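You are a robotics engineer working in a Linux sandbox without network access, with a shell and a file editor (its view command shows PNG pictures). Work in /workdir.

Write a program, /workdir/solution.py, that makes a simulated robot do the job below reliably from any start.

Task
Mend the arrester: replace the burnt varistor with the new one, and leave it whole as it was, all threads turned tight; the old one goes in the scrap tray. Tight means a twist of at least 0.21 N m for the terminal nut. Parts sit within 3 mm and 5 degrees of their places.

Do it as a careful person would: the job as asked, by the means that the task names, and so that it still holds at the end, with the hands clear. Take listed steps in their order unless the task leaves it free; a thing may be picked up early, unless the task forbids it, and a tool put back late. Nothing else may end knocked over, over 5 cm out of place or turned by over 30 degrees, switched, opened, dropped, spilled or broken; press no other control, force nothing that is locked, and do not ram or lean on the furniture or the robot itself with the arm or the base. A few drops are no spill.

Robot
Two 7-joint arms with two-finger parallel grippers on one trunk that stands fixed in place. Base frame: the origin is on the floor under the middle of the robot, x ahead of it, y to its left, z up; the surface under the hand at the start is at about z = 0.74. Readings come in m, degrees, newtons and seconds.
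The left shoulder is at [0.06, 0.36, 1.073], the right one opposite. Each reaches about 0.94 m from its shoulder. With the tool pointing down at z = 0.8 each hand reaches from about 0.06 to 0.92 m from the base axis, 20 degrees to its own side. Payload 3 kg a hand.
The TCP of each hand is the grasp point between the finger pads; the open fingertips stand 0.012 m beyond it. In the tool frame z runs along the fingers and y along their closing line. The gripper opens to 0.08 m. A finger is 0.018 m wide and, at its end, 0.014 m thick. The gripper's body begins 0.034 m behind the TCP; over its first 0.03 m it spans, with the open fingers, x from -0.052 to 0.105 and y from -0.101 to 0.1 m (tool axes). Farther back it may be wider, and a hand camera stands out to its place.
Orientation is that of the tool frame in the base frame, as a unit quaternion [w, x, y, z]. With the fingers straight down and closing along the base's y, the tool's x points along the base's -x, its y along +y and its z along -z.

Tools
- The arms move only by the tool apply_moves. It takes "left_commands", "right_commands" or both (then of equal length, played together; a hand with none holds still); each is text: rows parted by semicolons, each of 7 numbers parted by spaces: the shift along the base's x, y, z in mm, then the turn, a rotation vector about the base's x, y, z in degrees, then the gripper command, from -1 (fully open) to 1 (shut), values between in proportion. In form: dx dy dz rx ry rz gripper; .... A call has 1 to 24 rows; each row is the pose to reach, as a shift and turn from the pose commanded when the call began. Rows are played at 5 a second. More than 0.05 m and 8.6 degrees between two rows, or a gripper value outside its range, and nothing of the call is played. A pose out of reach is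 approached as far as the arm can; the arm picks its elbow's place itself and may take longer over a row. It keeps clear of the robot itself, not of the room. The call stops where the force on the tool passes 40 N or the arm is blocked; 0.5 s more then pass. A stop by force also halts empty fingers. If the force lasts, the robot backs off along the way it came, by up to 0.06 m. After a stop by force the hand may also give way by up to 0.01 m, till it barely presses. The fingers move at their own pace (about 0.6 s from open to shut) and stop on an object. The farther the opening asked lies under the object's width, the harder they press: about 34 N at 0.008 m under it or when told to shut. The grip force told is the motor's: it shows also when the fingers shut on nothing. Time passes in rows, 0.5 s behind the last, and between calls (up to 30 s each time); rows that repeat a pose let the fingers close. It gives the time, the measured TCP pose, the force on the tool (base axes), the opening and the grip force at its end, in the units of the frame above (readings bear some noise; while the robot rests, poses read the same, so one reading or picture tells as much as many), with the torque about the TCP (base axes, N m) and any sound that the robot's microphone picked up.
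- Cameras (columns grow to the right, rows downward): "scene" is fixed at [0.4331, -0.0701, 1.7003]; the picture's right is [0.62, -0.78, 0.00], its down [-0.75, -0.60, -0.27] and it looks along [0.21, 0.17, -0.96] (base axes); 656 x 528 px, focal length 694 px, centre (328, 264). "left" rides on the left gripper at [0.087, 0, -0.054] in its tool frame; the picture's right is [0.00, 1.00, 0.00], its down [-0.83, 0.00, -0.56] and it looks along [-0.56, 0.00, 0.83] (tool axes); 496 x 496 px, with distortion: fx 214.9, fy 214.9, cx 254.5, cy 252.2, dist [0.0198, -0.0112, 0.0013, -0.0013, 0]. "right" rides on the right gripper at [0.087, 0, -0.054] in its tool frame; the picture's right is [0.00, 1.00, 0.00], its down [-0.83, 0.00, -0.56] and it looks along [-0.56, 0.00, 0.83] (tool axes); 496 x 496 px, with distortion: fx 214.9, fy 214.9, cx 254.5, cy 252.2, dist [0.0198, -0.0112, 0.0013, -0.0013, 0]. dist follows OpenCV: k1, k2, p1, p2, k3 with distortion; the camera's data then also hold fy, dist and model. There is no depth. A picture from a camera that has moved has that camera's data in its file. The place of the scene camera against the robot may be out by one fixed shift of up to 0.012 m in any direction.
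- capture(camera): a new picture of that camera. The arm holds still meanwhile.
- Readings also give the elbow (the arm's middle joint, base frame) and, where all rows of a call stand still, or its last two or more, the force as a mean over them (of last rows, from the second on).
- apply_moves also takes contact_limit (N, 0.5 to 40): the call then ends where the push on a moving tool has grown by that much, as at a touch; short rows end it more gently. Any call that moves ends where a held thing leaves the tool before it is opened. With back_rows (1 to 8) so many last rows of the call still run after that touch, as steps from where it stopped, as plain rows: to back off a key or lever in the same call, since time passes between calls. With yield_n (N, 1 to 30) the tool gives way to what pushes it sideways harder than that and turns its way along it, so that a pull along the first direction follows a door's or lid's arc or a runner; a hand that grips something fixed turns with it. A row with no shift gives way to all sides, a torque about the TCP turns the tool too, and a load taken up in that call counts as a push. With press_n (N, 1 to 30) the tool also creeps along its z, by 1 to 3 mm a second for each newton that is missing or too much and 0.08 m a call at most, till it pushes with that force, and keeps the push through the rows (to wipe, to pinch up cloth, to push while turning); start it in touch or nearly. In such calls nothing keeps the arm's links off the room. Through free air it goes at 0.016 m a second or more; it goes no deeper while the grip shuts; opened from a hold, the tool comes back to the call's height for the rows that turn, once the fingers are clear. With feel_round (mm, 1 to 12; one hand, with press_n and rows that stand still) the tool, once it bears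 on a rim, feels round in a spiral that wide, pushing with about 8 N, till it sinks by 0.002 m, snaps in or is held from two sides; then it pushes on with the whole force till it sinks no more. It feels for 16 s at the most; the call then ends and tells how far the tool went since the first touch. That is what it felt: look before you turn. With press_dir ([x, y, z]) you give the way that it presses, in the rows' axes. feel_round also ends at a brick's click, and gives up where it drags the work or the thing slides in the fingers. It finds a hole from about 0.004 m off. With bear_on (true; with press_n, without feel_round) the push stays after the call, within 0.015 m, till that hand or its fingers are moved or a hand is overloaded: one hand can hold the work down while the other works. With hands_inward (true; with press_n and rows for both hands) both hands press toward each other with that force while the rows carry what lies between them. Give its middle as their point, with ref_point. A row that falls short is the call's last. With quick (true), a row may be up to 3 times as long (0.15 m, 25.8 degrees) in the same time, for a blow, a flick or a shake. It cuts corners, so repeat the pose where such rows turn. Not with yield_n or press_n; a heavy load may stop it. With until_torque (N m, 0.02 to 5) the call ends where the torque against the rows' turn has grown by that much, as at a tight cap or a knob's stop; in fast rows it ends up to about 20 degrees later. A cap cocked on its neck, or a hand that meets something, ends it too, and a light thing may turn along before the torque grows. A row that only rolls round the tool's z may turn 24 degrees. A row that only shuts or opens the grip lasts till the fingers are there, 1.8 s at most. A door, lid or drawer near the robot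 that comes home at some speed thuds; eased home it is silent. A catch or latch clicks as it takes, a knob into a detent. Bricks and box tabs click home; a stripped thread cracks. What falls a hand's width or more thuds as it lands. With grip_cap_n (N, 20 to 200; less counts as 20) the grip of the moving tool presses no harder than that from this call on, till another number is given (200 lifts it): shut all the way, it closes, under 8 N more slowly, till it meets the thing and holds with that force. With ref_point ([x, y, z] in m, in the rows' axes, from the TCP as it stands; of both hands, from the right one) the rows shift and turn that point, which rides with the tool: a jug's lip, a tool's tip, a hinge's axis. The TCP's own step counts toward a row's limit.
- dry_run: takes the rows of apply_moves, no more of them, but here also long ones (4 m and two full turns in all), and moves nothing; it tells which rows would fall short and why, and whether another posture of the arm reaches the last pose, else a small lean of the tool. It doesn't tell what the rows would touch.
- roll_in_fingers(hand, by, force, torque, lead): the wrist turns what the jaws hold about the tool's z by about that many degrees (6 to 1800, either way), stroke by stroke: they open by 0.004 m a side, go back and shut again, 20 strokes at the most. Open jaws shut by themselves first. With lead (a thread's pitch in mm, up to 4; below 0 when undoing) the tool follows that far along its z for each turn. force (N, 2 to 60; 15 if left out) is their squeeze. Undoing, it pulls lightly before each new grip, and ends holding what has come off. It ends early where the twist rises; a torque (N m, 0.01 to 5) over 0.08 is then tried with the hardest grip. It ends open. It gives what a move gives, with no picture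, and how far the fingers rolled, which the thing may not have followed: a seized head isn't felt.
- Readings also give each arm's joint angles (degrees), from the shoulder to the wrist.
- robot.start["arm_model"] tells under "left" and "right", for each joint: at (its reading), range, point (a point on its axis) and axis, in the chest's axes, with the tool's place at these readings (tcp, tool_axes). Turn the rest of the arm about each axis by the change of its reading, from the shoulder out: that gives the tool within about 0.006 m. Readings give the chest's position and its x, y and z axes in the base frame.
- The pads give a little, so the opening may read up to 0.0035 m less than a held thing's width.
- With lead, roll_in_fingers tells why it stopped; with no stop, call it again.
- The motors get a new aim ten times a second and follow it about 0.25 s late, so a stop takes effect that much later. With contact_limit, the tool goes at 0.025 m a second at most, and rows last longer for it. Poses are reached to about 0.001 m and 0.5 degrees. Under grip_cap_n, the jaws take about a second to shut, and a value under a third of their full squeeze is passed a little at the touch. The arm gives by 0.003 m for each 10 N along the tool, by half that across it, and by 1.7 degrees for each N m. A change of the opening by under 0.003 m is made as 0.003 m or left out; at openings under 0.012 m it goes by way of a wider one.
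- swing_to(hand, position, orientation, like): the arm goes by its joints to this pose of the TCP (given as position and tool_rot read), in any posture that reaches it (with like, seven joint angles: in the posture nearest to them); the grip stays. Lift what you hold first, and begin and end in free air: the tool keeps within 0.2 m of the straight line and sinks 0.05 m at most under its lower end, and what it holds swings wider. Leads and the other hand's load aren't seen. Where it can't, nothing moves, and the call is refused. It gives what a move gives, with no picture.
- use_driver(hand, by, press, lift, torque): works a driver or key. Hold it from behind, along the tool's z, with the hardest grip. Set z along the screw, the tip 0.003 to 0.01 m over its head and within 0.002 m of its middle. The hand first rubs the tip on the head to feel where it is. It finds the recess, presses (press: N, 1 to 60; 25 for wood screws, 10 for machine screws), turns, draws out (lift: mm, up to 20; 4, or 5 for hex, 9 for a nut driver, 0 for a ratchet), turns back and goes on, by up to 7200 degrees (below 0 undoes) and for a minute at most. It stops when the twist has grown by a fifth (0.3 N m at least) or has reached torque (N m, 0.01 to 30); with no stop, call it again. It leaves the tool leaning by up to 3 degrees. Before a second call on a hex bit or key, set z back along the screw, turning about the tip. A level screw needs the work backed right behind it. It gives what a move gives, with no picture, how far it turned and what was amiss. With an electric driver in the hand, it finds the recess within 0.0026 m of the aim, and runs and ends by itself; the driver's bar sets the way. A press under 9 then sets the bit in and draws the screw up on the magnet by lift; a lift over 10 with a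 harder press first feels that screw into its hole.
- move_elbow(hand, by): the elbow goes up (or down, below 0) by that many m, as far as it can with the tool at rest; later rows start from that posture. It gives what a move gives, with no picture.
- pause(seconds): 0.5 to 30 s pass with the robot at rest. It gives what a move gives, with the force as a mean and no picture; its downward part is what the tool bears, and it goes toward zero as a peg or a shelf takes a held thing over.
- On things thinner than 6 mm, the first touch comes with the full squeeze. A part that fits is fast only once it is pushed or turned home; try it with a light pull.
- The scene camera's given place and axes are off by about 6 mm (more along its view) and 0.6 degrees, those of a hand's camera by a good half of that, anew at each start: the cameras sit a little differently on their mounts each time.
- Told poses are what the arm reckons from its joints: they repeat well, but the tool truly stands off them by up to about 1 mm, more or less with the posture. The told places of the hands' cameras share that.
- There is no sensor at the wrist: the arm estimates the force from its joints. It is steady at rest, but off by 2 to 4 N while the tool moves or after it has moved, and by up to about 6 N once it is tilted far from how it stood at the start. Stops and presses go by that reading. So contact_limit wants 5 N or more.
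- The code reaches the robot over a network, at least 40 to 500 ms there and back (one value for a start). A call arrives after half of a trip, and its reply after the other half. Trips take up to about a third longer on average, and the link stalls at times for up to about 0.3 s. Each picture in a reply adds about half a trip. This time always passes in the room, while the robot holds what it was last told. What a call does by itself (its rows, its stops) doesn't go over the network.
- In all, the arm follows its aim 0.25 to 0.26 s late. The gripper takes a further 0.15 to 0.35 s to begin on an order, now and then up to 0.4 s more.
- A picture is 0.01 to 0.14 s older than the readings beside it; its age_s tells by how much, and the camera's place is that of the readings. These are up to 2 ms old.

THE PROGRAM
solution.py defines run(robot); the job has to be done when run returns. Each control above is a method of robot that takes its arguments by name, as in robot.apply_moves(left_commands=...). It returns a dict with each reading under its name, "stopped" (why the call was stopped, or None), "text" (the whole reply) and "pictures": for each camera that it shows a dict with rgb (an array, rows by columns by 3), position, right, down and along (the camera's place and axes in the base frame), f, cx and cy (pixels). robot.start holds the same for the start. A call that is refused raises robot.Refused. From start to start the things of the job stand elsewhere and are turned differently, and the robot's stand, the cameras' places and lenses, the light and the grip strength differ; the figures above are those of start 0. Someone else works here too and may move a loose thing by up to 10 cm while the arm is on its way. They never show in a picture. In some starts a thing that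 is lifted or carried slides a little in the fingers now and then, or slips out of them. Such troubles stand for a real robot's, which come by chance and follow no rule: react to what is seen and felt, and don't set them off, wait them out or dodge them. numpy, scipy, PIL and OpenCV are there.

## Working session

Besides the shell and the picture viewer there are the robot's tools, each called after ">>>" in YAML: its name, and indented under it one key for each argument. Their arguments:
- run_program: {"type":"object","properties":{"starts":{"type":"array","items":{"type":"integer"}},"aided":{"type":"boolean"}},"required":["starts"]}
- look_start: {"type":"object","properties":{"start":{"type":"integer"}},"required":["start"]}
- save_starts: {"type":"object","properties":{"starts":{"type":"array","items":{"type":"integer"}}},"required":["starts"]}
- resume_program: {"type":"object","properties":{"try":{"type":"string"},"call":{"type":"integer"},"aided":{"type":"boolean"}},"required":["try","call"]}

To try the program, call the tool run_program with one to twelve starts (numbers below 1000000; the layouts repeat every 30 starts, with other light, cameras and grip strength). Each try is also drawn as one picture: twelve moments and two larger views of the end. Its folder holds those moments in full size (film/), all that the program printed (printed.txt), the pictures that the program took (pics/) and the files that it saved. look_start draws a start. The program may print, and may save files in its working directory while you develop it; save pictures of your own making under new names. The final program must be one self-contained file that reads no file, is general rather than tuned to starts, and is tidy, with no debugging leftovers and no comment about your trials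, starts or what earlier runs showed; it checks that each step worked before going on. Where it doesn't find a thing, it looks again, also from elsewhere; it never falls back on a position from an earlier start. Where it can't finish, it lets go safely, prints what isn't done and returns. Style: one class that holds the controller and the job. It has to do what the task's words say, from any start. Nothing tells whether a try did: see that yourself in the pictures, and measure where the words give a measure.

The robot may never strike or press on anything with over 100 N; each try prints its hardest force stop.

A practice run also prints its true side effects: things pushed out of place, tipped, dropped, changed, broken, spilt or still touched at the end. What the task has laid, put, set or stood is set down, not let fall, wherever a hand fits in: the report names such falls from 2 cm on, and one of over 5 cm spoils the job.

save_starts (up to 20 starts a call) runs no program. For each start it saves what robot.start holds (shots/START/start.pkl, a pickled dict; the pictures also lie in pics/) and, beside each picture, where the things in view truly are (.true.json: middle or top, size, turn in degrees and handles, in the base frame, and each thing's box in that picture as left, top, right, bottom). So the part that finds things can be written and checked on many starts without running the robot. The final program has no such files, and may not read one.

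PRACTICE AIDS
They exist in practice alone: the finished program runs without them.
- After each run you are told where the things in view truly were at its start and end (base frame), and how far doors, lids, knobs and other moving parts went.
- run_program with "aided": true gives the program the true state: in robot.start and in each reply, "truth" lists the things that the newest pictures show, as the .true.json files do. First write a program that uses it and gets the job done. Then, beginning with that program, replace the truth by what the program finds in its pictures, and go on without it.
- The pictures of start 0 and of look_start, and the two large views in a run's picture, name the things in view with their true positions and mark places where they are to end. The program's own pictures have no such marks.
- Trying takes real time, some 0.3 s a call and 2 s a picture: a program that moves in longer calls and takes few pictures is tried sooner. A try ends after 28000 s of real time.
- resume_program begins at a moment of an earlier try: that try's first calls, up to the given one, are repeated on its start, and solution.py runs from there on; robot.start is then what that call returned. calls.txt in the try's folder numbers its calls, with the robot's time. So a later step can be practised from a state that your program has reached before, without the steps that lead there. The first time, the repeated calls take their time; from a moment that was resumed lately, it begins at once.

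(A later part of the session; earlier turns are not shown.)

```bash
cd /workdir && sed -n 420,840p core.py
```

```text
        return self.state[arm.side + '_finger_gap']

    def commands(self, arm, rows):
        return {arm.side + '_commands': ';'.join(' '.join(f'{n:.2f}' for n in [*row, arm.grip]) for row in rows)}

    def rows_to(self, arm, poses):
        turns = Rotation.from_matrix([tool_axes(pose) @ tool_axes(arm.aim).T for pose in poses])
        return np.c_[(poses[:, :3] - arm.aim[:3]) * 1000, turns.as_rotvec(degrees=True)]

    def play(self, arm, rows, goal, **options):
        """Plays rows that lead to a pose and keeps track of the commanded pose; False if they were stopped."""
        self.state = self.robot.apply_moves(**self.commands(arm, rows), **options)
        stopped = self.state['stopped'] or ''
        reached, way = self.measured(arm, (arm.aim[3] + goal[3]) / 2), goal - arm.aim
        if "row's line" in stopped and way.any():
            weighted = way * np.repeat([1.0, 1e-6], 3)
            arm.aim = arm.aim + way * ((reached - arm.aim) @ weighted) / (way @ weighted)
        else:
            arm.aim = reached if stopped or 'press_n' in options else goal
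        part = arm.held
        if part and ('left the tool' in stopped or self.gap(arm) < span(part, part.axes) - 0.006):
            self.let_go(arm, 'lost')
            raise LookupError(f'the {part.name} slipped out of the fingers')
        return not stopped

    def move(self, arm, goal, step=0.035, **options):
        """Goes straight to a pose; False if the hand was stopped on the way."""
        way = goal - arm.aim
        count = int(max(np.linalg.norm(way[:3]) / step, np.abs(way[3:]).sum() / 7.5)) + 1
        poses = np.linspace(arm.aim, goal, count + 1)[1:]
        return all(self.play(arm, self.rows_to(arm, leg), leg[-1], **options)
                   for leg in np.array_split(poses, (count + 21) // 22))

    def glide(self, arm, goal, step=0.035):
        """A move through free air, which has to arrive."""
        if np.abs((goal - arm.aim) * np.repeat([1000, 1], 3)).max() < 0.4:
            return
        arrived = self.move(arm, goal, step)
        miss = self.measured(arm, goal[3]) - goal
        if not arrived or np.abs(miss * np.repeat([1000, 2], 3)).max() > 6:
            arm.aim = goal + miss
            raise LookupError(f'the {arm.side} hand did not get where it was sent')
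        arm.aim = goal + 0.3 * miss

    def feel_to(self, arm, z, slack=0.002):
        """Goes down to a height; False if something holds the hand up more than slack over it."""
        for _ in range(4):
            before = arm.aim[2]
            self.move(arm, np.r_[arm.aim[:2], z, arm.aim[3:]], 0.002 if before < z + 0.03 else 0.003, contact_limit=7)
            if arm.aim[2] < z + slack or arm.aim[2] > before - 0.0015:
                break
        return arm.aim[2] < z + slack

    def rise(self, arm, z):
        if z > arm.aim[2]:
            self.glide(arm, np.r_[arm.aim[:2], z, arm.aim[3:]], 0.015)

    def spin(self, arm, by, lead=0.0, step=20, **options):
        """Rolls the wrist about the upright, rising by lead for each turn."""
        way = np.array([0, 0, lead * by / 360, by, 0, 0])
        shares = np.linspace(0, 1, int(np.ceil(abs(by) / step - 0.01)) + 1 if abs(by) > step else 2)[1:]
        return self.play(arm, np.outer(shares, [0, 0, way[2] * 1000, 0, 0, by]), arm.aim + way, **options)

    def set_gap(self, arm, gap):
        grip = max(1 - gap / 0.04, -1.0)
        if grip != arm.grip:
            arm.grip = grip
            self.play(arm, np.zeros((1, 6)), arm.aim)

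    # Planning

    def stretch(self, arm, pose):
        """By how much a pose is too far from the shoulder or too near to it; negative within reach."""
        along = tool_axes(pose)[:, 2]
        flange = pose[:3] - 0.207 * along - arm.shoulder
        distance = np.hypot(flange @ along, np.linalg.norm(np.cross(flange, along)) - 0.088)
        return max(distance - 0.7, 0.22 - distance)

    def reaches(self, arm, xy, z=TABLE):
        return max(self.stretch(arm, upright(xy, height, 0)) for height in (z, ROD_TOP)) < 0

    def drawn_in(self, arm, pose):
        """The upright pose at the same place, drawn toward the shoulder if that is too far out."""
        out = pose[:2] - arm.shoulder[:2]
        return upright(arm.shoulder[:2] + out * min(UPRIGHT_REACH / np.linalg.norm(out), 1), *pose[2:4])

    def yaw_range(self, arm, xy):
        x, y = xy[:2] - arm.shoulder[:2]
        return np.sort(np.degrees(np.arctan2(y, x)) + arm.sign * WRIST_RANGE)

    def yaws(self, arm, xy):
        """The yaws that the wrist allows at a place, in steps from the present one."""
        low, high = self.yaw_range(arm, xy)
        return np.arange(low + (arm.aim[3] - low) % 10, high, 10)

    def wrist(self, arm, pose):
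        """Where the middle of the wrist is, give or take the posture that the arm picks."""
        along, inward = tool_axes(pose)[:, 2], np.r_[arm.shoulder[:2] - pose[:2], 0]
        inward -= along * (inward @ along)
        return pose[:3] - 0.207 * along + 0.088 * inward / np.linalg.norm(inward)

    def posts(self, without=None):
        """What stands on the mat, as upright cylinders: x, y, radius, top."""
        things = []
        if self.axis is not None:
            stack_top = self.spare.seat or NUT_SEAT
            things += [(*self.axis, 0.031, STACK_FOOT), (*self.axis, 0.016, stack_top), (*self.axis, 0.006, ROD_TOP)]
            things += [(*self.axis + self.plate.axes[:2, :2] @ at, 0.006, PLATE_TOP + 0.004) for at in CORNERS * 0.044]
        for part in self.parts:
            if part is not without and part.place not in ('hand', 'lost'):
                points, centre = surface(part), middle(part)[:2]
                radius, top = np.linalg.norm(points[:, :2] - centre, axis=1).max(), points[:, 2].max()
                if part is self.housing and part.axes[2, 2] > 0.99:
                    things += [(*centre, radius, top - 0.032), (*centre, part.width / 2, top)]
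                else:
                    things.append((*centre, radius, top))
        return np.reshape(things, (-1, 4))

    def clearances(self, arm, poses, gap, without=None):
        """For each pose the room between the hand with its load and each obstacle, the table first."""
        shape, posts, result = hand_points(gap), self.posts(without), []
        if arm.held and not without:
            shape = np.vstack([shape, surface(arm.held)[::3]])
        for pose in poses:
            points = np.vstack([shape @ tool_axes(pose).T + pose[:3], ring(-0.05, 0.05)[::6] + self.wrist(arm, pose)])
            z, room = points[:, 2], sampled(self.room, ((points[:, :2] - CELLS[0, 0]) / CELL)[:, ::-1])
            apart = [z - TABLE, np.maximum(room + 0.45 * (z - TABLE), z - ROOM_TOP)]
            apart += list(np.maximum(cdist(posts[:, :2], points[:, :2]) - posts[:, 2:3], z - posts[:, 3:]))
            if self.plate:
                apart.append(np.maximum(outside(self.plate, points), z - PLATE_TOP))
            if self.tray:
                apart.append(np.maximum(np.abs(outside(self.tray, points) + 0.0025) - 0.0025, z - TRAY_RIM))
            result.append(np.min(apart, axis=1))
        return np.array(result)

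    def feasible(self, arm, pose):
        """Whether the arm gets to a pose from where it is, with its wrist well over the table."""
        if self.stretch(arm, pose) > 0 or self.wrist(arm, pose)[2] < TABLE + 0.1:
            return False
        if pose[4] == 0:
            return True
        tilted = pose + [0, 0, 0.06, 0, 0, 0]
        over = self.drawn_in(arm, tilted)
        path = np.vstack([np.linspace(arm.aim, over, 14)[1:-1], np.linspace(over, tilted, 8), pose])
        return 'fall short' not in self.robot.dry_run(**self.commands(arm, self.rows_to(arm, path)))['text']

    def roomiest(self, arm, part, plans, drawbacks):
        """Which plan, a list of poses at a part, leaves the most room; a drawback of 1 weighs as much as a graze."""
        room = np.maximum(self.clearances(arm, np.vstack(plans), part.width + OPENING, part)[:, 1:], -0.3)
        crowding = (np.exp(-room / 0.005) + 0.1 * np.exp(-room / 0.02)).sum(1)
        crowding = np.add.reduceat(crowding, np.cumsum([0] + [len(plan) for plan in plans[:-1]]))
        for k in np.argsort(crowding + drawbacks + [1e-4 * abs(plan[0][3] - arm.aim[3]) for plan in plans]):
            if all(self.feasible(arm, pose) for pose in plans[k]):
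                return k
        raise LookupError(f'the {arm.side} arm has no posture for this')

    def yaws_across(self, arm, xy, direction):
        """The yaws at which the fingers close across a direction."""
        low, high = self.yaw_range(arm, xy)
        return np.arange(low + (direction - low) % 180, high, 180)

    def grips(self, arm, part):
        """The ways to take a loose part, each as a pose, a turn that brings it nearer to upright and a drawback."""
        top, xy = part.axes[:, 2], middle(part)[:2]
        yaws = self.yaws(arm, xy) if abs(top[2]) > 0.9 else self.yaws_across(arm, xy, heading(top))
        ways = [(grip_pose(part, yaw, tilt, turn), turn, 0.7 * (turn == 0) + 0.3 * (tilt != 0) + 0.02 * (tilt > 50))
                for yaw in yaws for tilt, turn in tilts_and_turns(part, yaw)]
        if part.reversible and top[2] > 0.99:
            ways += [(upright(xy, part.foot[2] + SHALLOW_HOLD, yaw), 0.0, 0.85) for yaw in yaws]
        if part is not self.housing and abs(top[2]) < 0.3:
            ways += [(grip_pose(altered(part, hold=part.height / 2), yaw, tilt, 0.0), 0.0, 0.75 + 0.3 * (tilt != 0))
                     for yaw in self.yaws_across(arm, xy, heading(top) + 90) for tilt in TILTS]
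        if not ways:
            raise RuntimeError(f'the fingers cannot take the {part.name} as it lies')
        return map(np.array, zip(*ways))

    def best_grip(self, arm, part):
        """The pose for taking a loose part, and the tilt for setting it down, which rights it if it has fallen."""
        poses, turns, drawbacks = self.grips(arm, part)
        if part is self.housing:
            low, high = self.yaw_range(self.main, self.axis)
            drawbacks += 0.05 * ((poses[:, 3] - heading(part.axes[:, 0]) - low) % 360 > high - low)
        for failed in self.failed_grips:
            drawbacks += 2 * np.exp(-np.sum(((poses - failed) / np.repeat([0.008, 15], 3)) ** 2, axis=1))
        k = self.roomiest(arm, part, poses[:, None], drawbacks)
        if turns[k] == 0 and part.axes[2, 2] < 0.99:
            self.blocked_spots.append(middle(part)[:2])
        return poses[k], poses[k, 4] + turns[k]

    def resting_pose(self, arm, spots):
        """The pose that puts the held part down on one of the spots, with room for righting it if it needs that."""
        part, plans, drawbacks = arm.held, [], []
        for xy in spots:
            for yaw in self.yaws(arm, xy)[::2 if len(spots) > 1 else 1]:
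                axes = tool_axes([0, 0, 0, yaw, part.tilt, 0])
                z = self.ground(xy) - (surface(part) @ axes[2]).min()
                pose = np.r_[xy - axes[:2] @ middle(part), z, yaw, part.tilt, 0]
                laid = altered(part, foot=pose[:3] + axes @ part.foot, axes=axes @ part.axes)
                lengthwise = yaw if abs(laid.axes[2, 2]) > 0.9 else heading(laid.axes[:, 2])
                grips = [[grip_pose(laid, later, tilt, turn)] for later in self.yaws_across(arm, xy, lengthwise)
                         for tilt, turn in tilts_and_turns(laid, later) if turn]
                for grip in grips or [[]]:
                    plans.append([pose] + grip)
                    drawbacks.append(0.1 * (xy - arm.shoulder[:2]) @ laid.axes[:2, 2])
        return plans[self.roomiest(arm, part, plans, drawbacks)][0]

    def clear_height(self, arm, poses):
        """The least height, no lower than the lowest of the poses, at which all of them leave room."""
        poses, margin = np.array(poses), 0.018 if arm.held else 0.011
        poses[:, 2] = poses[:, 2].min()
        while self.clearances(arm, poses, self.gap(arm)).min() < margin and poses[0, 2] < ROOM_TOP + 0.04:
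            poses[:, 2] += 0.005
        return poses[0, 2]

    def travel(self, arm, goal):
        """Goes to a pose after the other arm has made way."""
        for other in self.arms:
            if other is not arm:
                self.rest(other)
        self.cross(arm, goal)

    def cross(self, arm, goal):
        """Goes up as far as needed, across with the hand upright, and down to a pose."""
        corners = [arm.aim, self.drawn_in(arm, arm.aim), self.drawn_in(arm, goal), goal]
        height = self.clear_height(arm, np.vstack([np.linspace(*leg, 20) for leg in zip(corners, corners[1:])]))
        self.rise(arm, height)
        if abs(arm.aim[4]) > 2:
            self.glide(arm, self.drawn_in(arm, arm.aim))
        if np.linalg.norm(goal[:2] - arm.aim[:2]) < 0.01 and abs(goal[3] - arm.aim[3]) > 30 and not arm.held:
            self.spin(arm, goal[3] - arm.aim[3])
        for corner in corners[2:4 if goal[4] else 3]:
            self.glide(arm, np.r_[corner[:2], max(height, goal[2]), corner[3:]])
        self.glide(arm, goal, 0.02)

    def rest(self, arm):
        home = upright([0.4, 0.45 * arm.sign], 1.12, 0.0)
        if np.linalg.norm(arm.aim[:3] - home[:3]) > 0.02:
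            self.cross(arm, home)

    def hover(self, arm, pose, z):
        """Travels to over a pose, as low as there is room and no lower than z."""
        pose = np.r_[pose[:2], z, pose[3:]]
        pose[2] = self.clear_height(arm, [pose])
        self.travel(arm, pose)

    def free_spots(self, part, arms):
        """Places on the mat that these arms reach: a near one for an upright part, else a choice of them."""
        spots, depth = CELLS[::4, ::4].reshape(-1, 2), self.mat[::4, ::4].ravel()
        distance, plain = np.linalg.norm(spots - self.axis, axis=1), part.tilt == 0 and part.axes[2, 2] < -0.99
        margins = [distance - 0.135, depth - (0.09 if plain else 0.06), outside(self.tray, spots) - 0.05 - part.radius]
        margins += [0.2 - np.abs(np.linalg.norm(spots - arm.shoulder[:2], axis=1) - 0.55) for arm in arms]
        margins += [0.5 * (np.linalg.norm(spots - spot, axis=1) - 0.08) for spot in self.blocked_spots]
        for other in self.parts:
            if other is not part and other.place in ('table', 'astray'):
                needed = 0.15 if 'housing' in (part.name, other.name) else 0.08
                margins.append(np.linalg.norm(spots - middle(other)[:2], axis=1) - needed)
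        lack = -np.minimum(margins, 0).sum(0)
        if plain:
            return [spots[np.argmin(10 * lack + distance - 0.3 * np.minimum(depth, 0.2))]]
        spots = spots[lack < lack.min() + 0.005]
        return spots[::len(spots) // 60 + 1]

    def tray_spot(self, arm):
        """Where an arm sets a part down in the tray: the middle, or a little nearer if that is too far."""
        inward = (arm.shoulder[:2] - self.tray.centre) / np.linalg.norm(arm.shoulder[:2] - self.tray.centre)
        beyond = self.stretch(arm, upright(self.tray.centre, TABLE, 0))
        return self.tray.centre + inward * np.clip(beyond + 0.005, 0, 0.016)

    def tray_arms(self):
        return [arm for arm in self.arms if self.reaches(arm, self.tray_spot(arm))]

    def ground(self, xy):
        """The height of what a part stands on at this place."""
        return PLATE_TOP if outside(self.plate, xy) < 0 else TRAY_FLOOR if outside(self.tray, xy) < 0 else TABLE

    def nearest_arms(self, xy):
        """The arms that reach a place with the hand upright, or else those that may with a tilted one."""
        arms = sorted(self.arms, key=lambda arm: arm is not self.main)
        return ([arm for arm in arms if self.reaches(arm, xy)]
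                or [arm for arm in arms if np.linalg.norm(xy[:2] - arm.shoulder[:2]) < TILTED_REACH])

    # Seeing

    def look(self, arm):
        picture = self.robot.capture(camera=arm.side)['pictures'][arm.side]
        pose = self.measured(arm, arm.aim[3])
        axes = tool_axes(pose)
        view = SimpleNamespace(rgb=np.float32(picture['rgb']) / 255, dist=picture.get('dist', np.zeros(5)),
                               focal=np.array([picture['f'], picture.get('fy', picture['f'])]),
                               centre=np.array([picture['cx'], picture['cy']]) - 0.5,
                               position=pose[:3] + axes @ arm.mount.position, axes=axes @ arm.mount.axes)
        view.hidden, view.keys = hand_mask(view, pose[:3], axes, self.gap(arm)), colour_keys(view.rgb)
        return view

    def survey(self, attempt):
        """Three pictures of the whole mat from high up; each attempt takes them from other places."""
        arm, views = self.arms[0], []
        self.set_gap(arm, 0.08)
        for x, y, yaw in (0.55, 0.3, -45), (0.48, 0.08, 0), (0.55, -0.12, 40):
            shift = [0, -0.1, 0.07][attempt % 3]
            self.travel(arm, upright([x + shift, y], 1.06, yaw + 200 * shift))
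            views.append(self.look(arm))
        return views

    def map_mat(self, views):
        """Maps the mat, and the room for the hands: the board and the neighbours lie outside both."""
        share, seen = from_above(views, ['mat', 'red'], TABLE)
        mat = cv2.morphologyEx(np.uint8(share * seen > 0.7), cv2.MORPH_OPEN, np.ones((3, 3)))
        count, labels, stats, _ = cv2.connectedComponentsWithStats(mat)
        if count > 1:
            mat = np.pad(labels == 1 + stats[1:, cv2.CC_STAT_AREA].argmax(), 40)
            mat = (depth_within(depth_within(mat) > -0.065) >= 0.065)[40:-40, 40:-40]
            before = (np.cumsum(mat, axis=0) == 0) & (CELLS[..., 0] < CELLS[mat][:, 0].min() + 0.08)
            self.mat, self.room = depth_within(mat), depth_within(mat | before)

    def without_others(self, view, part, only_nearer=True):
        """The view with the other known things masked, or those of them that may stand in front of the part."""
        posts = self.posts(part)
        apart = np.linalg.norm(np.vstack([middle(part)[:2], posts[:, :2]]) - view.position[:2], axis=1)
        posts = posts[apart[1:] < apart[0] - 0.012] if only_nearer else posts
        return masked(view, [np.vstack([ring(TABLE, r, (x, y)), ring(top, r, (x, y))]) for x, y, r, top in posts])

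    def sighting(self, views, part, area):
        """Where in an area of the plan the colours of a part best show: x and y, and a score from 0 to 1."""
        z = NUT_SEAT + 0.01 if self.axis is None else TABLE + min(part.radius, part.height / 2)
        views, size = [self.without_others(view, part, False) for view in views], np.hypot(part.radius, part.height / 2)
        share, seen = from_above(views, part.colours, z)
        filled = around((share ** 2, seen), 0, 0.9 * part.radius) * area
        score = filled - around((share ** 2, seen), size + 0.006, size + 0.016)
        score *= np.minimum(around(from_above(views, [part.mark], z), 0, size) / 0.05, 1)
        for spot in part.wrong_spots:
            score[near(spot, 0.03)] *= 0.7
        filled *= near(CELLS.reshape(-1, 2)[score.argmax()], 0.8 * size)
        return CELLS[filled > filled.max() - 0.08].mean(0), float(score.max())

    def sight_tray(self, views):
        """Finds the tray's corners; False if the views do not show it whole."""
        share, _ = from_above(views, ['red'], (TRAY_FLOOR + TRAY_RIM) / 2)
        count, labels, stats, _ = cv2.connectedComponentsWithStats(np.uint8((share > 0.5) & (self.mat > -0.03)))
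        if count < 2:
            return False
        cells = CELLS[labels == 1 + stats[1:, cv2.CC_STAT_AREA].argmax()]
        centre, sides, angle = cv2.minAreaRect(np.float32(cells))
        if not (0.09 < min(sides) < 0.14 and 0.12 < max(sides) < 0.175):
            return False
        self.tray = rectangle(centre, angle, (0.065, 0.05) if sides[0] > sides[1] else (0.05, 0.065))
        return True

    def circle(self, arm, part):
        """Four pictures of a part from all sides."""
        views, centre = [], middle(part)
        self.set_gap(arm, 0.08)
        for yaw, lift in zip(self.yaw_range(arm, centre)[1] - [10, 100, 190, 280], (0.076, 0.026, 0.076, 0.026)):
            self.hover(arm, self.drawn_in(arm, upright(centre, 0, yaw)), surface(part)[:, 2].max() + lift)
            views.append(self.look(arm))
        return views

    def camera_shift(self, views, part):
        """Roughly how far the camera sits off its told place, from where the part shows in each view."""
        centre = middle(part)
        area = near(centre, 0.035)
        pixels = [project(view, np.r_[self.sighting([view], part, area)[0], centre[2]]) for view in views]

        def misfit(numbers):
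            return np.concatenate([numbers[:3] / 0.005, numbers[3:] / 0.02] + [
                project(corrected(view, np.r_[numbers[:3], 0, 0, 0]), centre + [*numbers[3:], 0]) - pixel
                for view, pixel in zip(views, pixels)])

        return np.r_[least_squares(misfit, np.zeros(5), loss='soft_l1', f_scale=2).x[:3], 0, 0, 0]

    def examine(self, arm, part, guesses, surroundings=()):
        """Finds from all sides where a part is and which of the guessed axes it has.

        The first time for an arm, the same pictures also tell how its camera sits on the hand.
        """
        views, shift, spread = self.circle(arm, part), np.zeros(6), [0.003] * 3 + [0.1] * 3
        if not arm.calibrated:
            shift, spread = self.camera_shift(views, part), [0.003, 0.003, 0, 0, 0, 0.1] + [0.004] * 3 + [0.008] * 3
        views = [corrected(view, shift) for view in views]
        spots = self.sighting(views, part, near(middle(part), 0.045))[0], middle(part)[:2]
        views = [self.without_others(view, part) for view in views]
        fits = []
        for xy in spots:
            ground = part.seat if surroundings else self.ground(xy)
            fits += [match(views, part, footing(part, axes, xy, ground), axes, spread, (8, 7, 6, 5, 4, 3, 2, 2),
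                           surroundings) for axes in guesses]
            fit = max(fits, key=lambda fit: fit.merit)
            if fit.score > 0.55:
                break
        if fit.score < (0.43 if arm.calibrated else 0.5):
            self.miss(part, 'was not where it seemed to be')
        arm.mount, arm.calibrated = corrected(corrected(arm.mount, shift), fit.camera), True
        part.foot, part.axes, part.wrong_spots = fit.foot, fit.axes, []

    def locate(self, part):
        """Finds out how a part lies that has fallen or been turned over."""
        arms = self.nearest_arms(middle(part))
        if not arms:
            raise RuntimeError(f'the {part.name} is out of reach')
        self.examine(arms[0], part, attitudes(part))
        if part.reversible and part.axes[2, 2] < 0:
            part.foot, part.axes = part.foot + part.axes[:, 2] * part.height, part.axes @ DOWN
        xy, part.place = middle(part)[:2], 'astray'
        if part.axes[2, 2] > 0.99 and abs(part.foot[2] - self.ground(xy)) < 0.004:
            part.foot, part.axes = np.r_[xy, self.ground(xy)], LEVEL
            part.place = 'table' if self.ground(xy) == TABLE else 'astray'

    def measure(self, views, part):
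        """Fits the place of a parked part, which may have been moved; False if it is not seen."""
        spot, score = self.sighting(views[-1:], part, near(middle(part), 0.12))
        guesses = [np.zeros(2)] + ([spot - middle(part)[:2]] if score > 0.3 else [])
        views, fits = [self.without_others(view, part) for view in views], []
        for shift in np.vstack([[0, 0], RING[::8] * 0.005, RING[4::8] * 0.011]):
            fits += [match(views, part, part.foot + [*guess + shift, 0], part.axes, [0.004] * 2) for guess in guesses]
            best = max(fits, key=lambda fit: fit.score)
            if best.score > 0.7:
                break
        if best.score > 0.5:
            part.foot = best.foot
        return best.score > 0.5
```

```bash
cd /workdir && sed -n 840,1240p core.py
```

```text
    def height_on_rod(self, part):
        """Looks how far over its seat a part sits on the rod; None if it is not seen there."""
        self.hover(self.main, upright(self.axis, 0, self.main.aim[3]), max(part.seat + part.height, ROD_TOP) + 0.025)
        view = self.look(self.main)
        best = max((match([view], part, np.r_[self.axis, z], LEVEL, [0.0003, 0.0003, 0.003])
                    for z in np.arange(part.seat, ROD_TOP + 0.004, 0.004)[:16]), key=lambda fit: fit.score)
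        return best.foot[2] - part.seat if best.score > 0.42 else None

    def felt_on_rod(self, part):
        """Closes the fingers a little where a varistor has its seat; True if they meet it there."""
        arm = self.main
        self.set_gap(arm, part.width + OPENING)
        if self.feel_to(arm, max(part.seat + part.hold, LOWEST_GRIP)):
            self.set_gap(arm, part.width - 0.008)
        met = abs(self.gap(arm) - part.width) < 0.004
        self.set_gap(arm, 0.08)
        self.rise(arm, ROD_TOP + 0.03)
        return met

    def find_in_tray(self, arm, part):
        """Makes sure from close by that a part lies in the tray."""
        low, high = self.yaw_range(arm, self.tray.centre)
        for yaw in np.clip(arm.aim[3], low, high), (low + high) / 2 + 90, (low + high) / 2 - 90:
            self.hover(arm, upright(self.tray_spot(arm), 0, yaw), TABLE + 0.1)
            spot, score = self.sighting([self.look(arm)], part, outside(self.tray, CELLS) < -0.012)
            if score > 0.5:
                part.place, part.foot = 'tray', np.r_[spot, TRAY_FLOOR]
                return
        self.miss(part, 'does not show in the tray')

    def miss(self, part, how):
        part.place = 'lost'
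        part.wrong_spots.append(middle(part))
        raise LookupError(f'the {part.name} {how}')

    def search(self, part):
        """Finds a lost part: on the rod, by what has changed since the first survey, or by its colours alone."""
        for arm in self.arms:
            self.set_gap(arm, 0.08)
        if part.seat and np.linalg.norm(part.foot[:2] - self.axis) < 0.03:
            lift = self.height_on_rod(part)
            if part.reversible and (lift is None or lift < 0.01):
                lift = 0.0 if self.felt_on_rod(part) else None
            if lift is not None:
                part.foot, part.axes = np.r_[self.axis, part.seat + lift], LEVEL
                part.place = 'arrester' if lift < 0.002 and part is not self.nut else 'rod'
                return
        within_reach = np.any([near(arm.shoulder, TILTED_REACH) for arm in self.arms], axis=0)
        for attempt in range(3 if len(part.wrong_spots) < 5 else 0):
            views, area = self.survey(self.first_survey + attempt), (self.mat > 0) & ~near(self.axis, 0.07)
            self.sight_tray(views)
            if attempt == 0:
                views = list(map(news, views, self.first_views))
                area = (self.mat > 0) | (self.room < 0) & (self.room > -0.12)
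            spot, score = self.sighting(views, part, area & within_reach)
            if score > 0.35:
                part.place, part.foot, part.axes = 'astray', np.r_[spot, self.ground(spot)], LEVEL
                if part.scrap and outside(self.tray, spot) < -0.005 and self.tray_arms():
                    return self.find_in_tray(self.tray_arms()[0], part)
                return self.locate(part)
        raise RuntimeError(f'the {part.name} is nowhere to be seen')

    # Handling

    def grasp(self, arm, part):
        axes = tool_axes(arm.aim)
        self.set_gap(arm, 0.0)
        if abs(self.gap(arm) - span(part, axes.T @ part.axes) + 0.001) > 0.003:
            self.set_gap(arm, part.width + OPENING)
            part.place = 'lost'
            raise LookupError(f'the fingers did not get hold of the {part.name}')
        arm.held, part.place = part, 'hand'
        part.foot, part.axes = (part.foot - arm.aim[:3]) @ axes, axes.T @ part.axes

    def let_go(self, arm, place):
        """Notes that the held part stays behind where it is."""
        part, arm.held, axes = arm.held, None, tool_axes(arm.aim)
        part.place, part.foot, part.axes, part.tilt = place, arm.aim[:3] + axes @ part.foot, axes @ part.axes, 0.0

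    def release(self, arm, place, ground):
        """Opens the fingers and rises from a part that rests at this height."""
        part = arm.held
        self.let_go(arm, place)
        part.foot[2] += ground - surface(part)[:, 2].min()
        self.set_gap(arm, part.width + 0.014)
        self.rise(arm, max(surface(part)[:, 2].max() + 0.03, arm.aim[2] + 0.02))

    def lower_around(self, arm, part, z):
        """Lowers the open fingers to both sides of a part."""
        if not self.feel_to(arm, z):
            self.rise(arm, arm.aim[2] + 0.04)
            part.place = 'lost'
            raise LookupError(f'the fingers met something over the {part.name}')

    def follow(self, arm, part, views, most=1.0):
        """Adds a look at a parked part to the views and gives how far off it is, as a change of pose."""
        before = part.foot
        if part.place == 'table':
            views.append(self.look(arm))
            if not self.measure(views, part):
                part.place = 'lost'
                raise LookupError(f'the {part.name} is not where it was')
        if np.linalg.norm(part.foot - before) > most:
            raise LookupError(f'the {part.name} has moved')
        return np.r_[part.foot - before, 0, 0, 0]

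    def pick_up(self, arm, part):
        """Takes a loose part; a parked one is looked at from above, and again from between the fingers."""
        if not arm.calibrated:
            self.examine(arm, part, [part.axes])
        self.set_gap(arm, part.width + OPENING)
        (pose, tilt), views = self.best_grip(arm, part), []
        self.failed_grips.append(pose)
        self.hover(arm, pose, surface(part)[:, 2].max() + 0.03)
        pose = pose + self.follow(arm, part, views, 0.012)
        self.glide(arm, np.r_[pose[:2], arm.aim[2], pose[3:]])
        self.lower_around(arm, part, pose[2])
        self.glide(arm, pose + self.follow(arm, part, views, 0.004))
        self.grasp(arm, part)
        self.failed_grips.pop()
        part.tilt = tilt
        self.glide(arm, arm.aim - np.r_[0.02 * tool_axes(pose)[:, 2], 0, 0, 0], 0.015)

    def take_off(self, arm, part):
        """Takes the topmost part from the rod."""
        z = max(part.foot[2] + part.hold, LOWEST_GRIP)
        if z - 0.012 > part.foot[2] + part.height - 0.004:
            raise RuntimeError(f'the {part.name} sits too low on the rod for the fingers')
        self.set_gap(arm, part.width + OPENING)
        low, high = self.yaw_range(arm, self.axis)
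        yaw = low if part is self.nut else np.clip(arm.aim[3], low + 50, high - 50)
        self.hover(arm, upright(self.axis, 0, yaw), part.foot[2] + part.height + 0.025)
        self.lower_around(arm, part, z)
        self.grasp(arm, part)
        if part is self.nut:
            self.unscrew(arm)
        self.rise(arm, self.over_rod(arm))

    def over_rod(self, arm):
        """The height of the hand at which the held part is clear of the rod."""
        return ROD_TOP + arm.held.foot[2] + 0.019

    def threaded(self, arm):
        """Pulls lightly to feel whether the held nut is on its thread; if it is not, it stays lifted."""
        z, before = arm.aim[2], self.height(arm)
        self.move(arm, arm.aim + [0, 0, 0.006, 0, 0, 0], 0.0025, contact_limit=7)
        if self.height(arm) > before + 0.0035:
            return False
        self.move(arm, np.r_[arm.aim[:2], z, arm.aim[3:]])
        return True

    def wind_back(self, arm, yaw):
        """Lets go of the threaded nut and turns the wrist back, with the fingers beside it."""
        if arm.held:
            self.let_go(arm, 'rod')
        self.nut.foot = np.r_[self.axis, max(self.nut.foot[2], NUT_SEAT)]
        self.set_gap(arm, self.nut.width + 0.008)
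        self.spin(arm, yaw - arm.aim[3])
        self.glide(arm, upright(self.axis, self.nut.foot[2] + self.nut.hold, yaw))

    def unscrew(self, arm):
        low, high = self.yaw_range(arm, self.axis)
        for _ in range(14):
            self.spin(arm, high - arm.aim[3], PITCH)
            if not self.threaded(arm):
                return
            self.wind_back(arm, low)
            self.grasp(arm, self.nut)
        raise RuntimeError('the nut does not come off')

    def set_down(self, arm, spots, place):
        """Lowers the held part by feel till it rests, lets go and looks whether it has stayed."""
        part, pose = arm.held, self.resting_pose(arm, spots)
        self.blocked_spots.append(pose[:2])
        self.hover(arm, pose, pose[2] + 0.019)
        self.feel_to(arm, pose[2] - 0.006, 0.008)
        if not -0.0045 < self.height(arm) - pose[2] < 0.014:
            self.rise(arm, arm.aim[2] + 0.02)
            raise LookupError(f'the {part.name} found no firm ground')
        self.blocked_spots.pop()
        self.release(arm, place, self.ground(pose[:2]))
        if place == 'tray':
            self.find_in_tray(arm, part)
        elif pose[4] or part.axes[2, 2] < 0.99:
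            self.locate(part)
        else:
            self.follow(arm, part, [])

    def park(self, arm, *others):
        self.set_down(arm, self.free_spots(arm.held, [arm, *others]), 'table')

    def scrap(self, arm):
        for lift in 0.15, 0.22:
            self.hover(arm, self.resting_pose(arm, [self.tray_spot(arm)]), TABLE + lift)
            if self.sight_tray([self.look(arm)]):
                if not self.reaches(arm, self.tray_spot(arm)):
                    raise LookupError('the tray has moved out of reach')
                return self.set_down(arm, [self.tray_spot(arm)], 'tray')
        part = arm.held
        self.park(arm, self.main)
        part.place = 'lost'
        raise LookupError('the tray is not where it was')

    def put_on(self, arm):
        """Slides the held part down the rod to its seat, or screws it on if it is the nut."""
        part = arm.held
        low, high = self.yaw_range(arm, self.axis)
        as_before = low - 40 + (-heading((DOWN @ part.axes)[:, 0]) - low + 40) % 360
        yaw = high if part is self.nut else np.clip(as_before if part is self.housing else arm.aim[3], low, high)
        self.travel(arm, upright(self.axis, self.over_rod(arm), yaw))
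        if not (self.start_thread(arm) if part is self.nut else self.slide_down(arm)):
            self.rise(arm, self.over_rod(arm) + 0.005)
            self.park(arm)
            self.locate(part)
            raise LookupError(f'the {part.name} did not go on the rod')
        if part is self.nut:
            self.tighten(arm)
        else:
            self.release(arm, 'arrester', part.seat)
        lift = self.height_on_rod(part)
        part.place = 'arrester' if lift is not None and lift < 0.002 else 'lost'
        if part.place == 'lost':
            raise LookupError(f'the {part.name} does not sit on its seat')

    def slide_down(self, arm):
        """Lowers the held part on the rod, feeling for the hole if it catches; False if it stays high."""
        z = max(arm.held.seat + arm.held.foot[2], LOWEST_GRIP)
        if not self.feel_to(arm, max(z - 0.003, LOWEST_GRIP), 0.005):
            self.play(arm, np.zeros((3, 6)), arm.aim, press_n=8, feel_round=4)
        return arm.aim[2] < z + 0.009

    def start_thread(self, arm):
        """Sets the held nut on the rod and turns it once under a light push; False if the thread has not caught."""
        self.feel_to(arm, ROD_TOP + self.nut.foot[2] - 0.004, 0.005)
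        self.nut.foot[2] = self.height(arm) - ROD_TOP
        self.spin(arm, self.yaw_range(arm, self.axis)[0] - arm.aim[3], PITCH, press_n=5)
        return self.threaded(arm)

    def tighten(self, arm):
        """Turns the nut down stroke by stroke, till it holds against the fingers with the twist asked for."""
        low, high = self.yaw_range(arm, self.axis)
        for _ in range(12):
            self.wind_back(arm, high)
            self.grasp(arm, self.nut)
            if arm.aim[2] - self.nut.hold > NUT_SEAT + 0.0002:
                self.spin(arm, low - high, PITCH)
                continue
            self.spin(arm, -180)
            loaded = self.twist(arm)
            self.wind_back(arm, high - 180)
            if loaded - self.twist(arm) >= TIGHT:
                return
        raise RuntimeError('the nut does not get tight')

    def twist(self, arm):
        """Turns the wrist on in small steps and gives the high readings of the twist against that, in N m."""
        readings = []
        for _ in range(16):
            self.spin(arm, -3)
            readings.append(self.state[arm.side + '_moment'][2])
        return np.mean(sorted(readings)[-4:])

    def bring(self, part, goal):
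        """Gets a part to the table, the tray or its seat, and tries again where a step fails."""
        self.blocked_spots, self.failed_grips = [], []
        for _ in range(24):
            try:
                if part.place == 'lost':
                    self.search(part)
                else:
                    self.carry(part, goal)
            except LookupError as trouble:
                print(f'Trying again: {trouble}.')
                part.place = 'lost' if part.place == 'astray' else part.place
            if part.place == goal:
                return
        raise RuntimeError(f'the {part.name} does not get to the {goal}')

    def carry(self, part, goal):
        """Takes a part to its goal, or to the table if it has to be righted or handed to the other arm first."""
        able = self.tray_arms() if goal == 'tray' else [self.main]
        if part.place in ('table', 'astray'):
            close = self.nearest_arms(middle(part))
        else:
            close = [arm for arm in self.arms if arm.held is part] or [self.main]
        if not able or not close:
            raise RuntimeError(f'the {part.name} or the {goal} is out of reach')
        sides = [arm.side for arm in able]
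        arm = next((arm for arm in close if arm.side in sides), close[0])
        if part.place in ('arrester', 'rod'):
            self.take_off(arm, part)
        elif part.place != 'hand':
            self.pick_up(arm, part)
        if goal == 'tray' and arm.side in sides:
            self.scrap(arm)
        elif goal == 'arrester' and arm.side in sides and part.tilt == 0 and part.axes[2, 2] < -0.99:
            self.put_on(arm)
        else:
            self.park(arm, able[0])

    # The job

    def find_work(self):
        """Maps the mat and finds the arrester, the tray and the new varistor."""
        below = shifted(self.housing.model, HOUSING_SEAT - NUT_SEAT) + shifted(plate_model(), -NUT_SEAT)
        for attempt in range(4):
            try:
                views = self.survey(attempt)
                self.map_mat(views)
                spot, score = self.sighting(views, self.nut, self.mat > 0.04)
                if score < 0.3 or not self.sight_tray(views):
                    raise LookupError('the arrester or the tray is not in sight')
                self.nut.place, self.nut.foot = 'arrester', np.r_[spot, NUT_SEAT]
                self.main = next((arm for arm in self.arms if self.reaches(arm, spot, 1.0)), self.main)
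                self.examine(self.main, self.nut, [turned(UP * k * np.pi / 24) for k in range(12)], below)
                break
            except LookupError as trouble:
                print(f'Trying again: {trouble}.')
        else:
            raise RuntimeError('the arrester and the tray were not found')
        self.axis = self.nut.foot[:2].copy()
        self.plate = rectangle(self.axis, heading(self.nut.axes[:, 0]), (0.055, 0.055))
        self.housing.place, self.housing.foot = 'arrester', np.r_[self.axis, HOUSING_SEAT]
        self.first_survey, self.first_views = attempt, views
        spot, score = self.sighting(views, self.spare, self.mat > 0)
        if score > 0.3:
            self.spare.place, self.spare.foot = 'table', np.r_[spot, TABLE]

    def read_stack(self):
        """Looks at the bared stack; gives the burnt varistor and the sound ones over it, from the bottom up."""
        arm, seats = self.main, STACK_FOOT + self.spare.height * np.arange(4)
        low, high = self.yaw_range(arm, self.axis)
        for yaw in np.clip(arm.aim[3], low + 50, high - 50), low + 20, high - 20:
            self.hover(arm, upright(self.axis, 0, yaw), ROD_TOP + 0.02)
            view = self.look(arm)
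            side = ring(0, self.spare.radius, self.axis)
            side = side[np.argsort(np.linalg.norm(side - view.position, axis=1))[:13]]
            green = np.array([np.mean([sampled(np.float32(view.keys['green']), project(view, side + UP * (seat + z)))
                                       for z in (0.008, 0.011, 0.014)]) for seat in seats])
            if np.sum(green < 0.15) == 1 and np.sum(green > 0.3) == 3:
                level = int(green.argmin())
                stack = [new_part('varistor' if k > level else 'burnt varistor', seats[k]) for k in range(level, 4)]
                for part in stack:
                    part.place, part.foot = 'arrester', np.r_[self.axis, part.seat]
                self.parts += stack
                self.spare.seat = seats[level]
                return stack[0], stack[1:]
        raise RuntimeError('no single burnt varistor shows in the stack')

    def mend(self):
        self.find_work()
        self.bring(self.nut, 'table')
        self.bring(self.housing, 'table')
        self.undone.pop(0)
        burnt, upper = self.read_stack()
        for part in upper[::-1]:
            self.bring(part, 'table')
        self.bring(burnt, 'tray')
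        self.undone.pop(0)
        self.bring(self.spare, 'arrester')
        self.undone.pop(0)
        for part in upper + [self.housing]:
            self.bring(part, 'arrester')
        self.undone.pop(0)
        self.bring(self.nut, 'arrester')
        self.undone.pop(0)

    def withdraw(self):
        """Sets down whatever is still held and takes both hands clear."""
        for arm in self.arms:
            try:
                if arm.held and np.linalg.norm(arm.aim[:2] - self.axis) < 0.01 \
                        and arm.aim[2] - arm.held.foot[2] < ROD_TOP:
                    self.release(arm, 'rod', arm.aim[2] - arm.held.foot[2])
                elif arm.held:
                    self.park(arm)
            except (RuntimeError, LookupError, self.robot.Refused) as trouble:
                print(f'While letting go: {trouble}.')
            try:
                self.rest(arm)
            except (LookupError, self.robot.Refused) as trouble:
                print(f'While withdrawing: {trouble}.')

    def run(self):
        try:
            self.mend()
            print('The arrester is mended.')
        except (RuntimeError, LookupError, self.robot.Refused) as trouble:
            print(f'Giving up: {trouble}. Not done: {", ".join(self.undone)}.')
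        self.withdraw()


def run(robot):
    Mender(robot).run()
```

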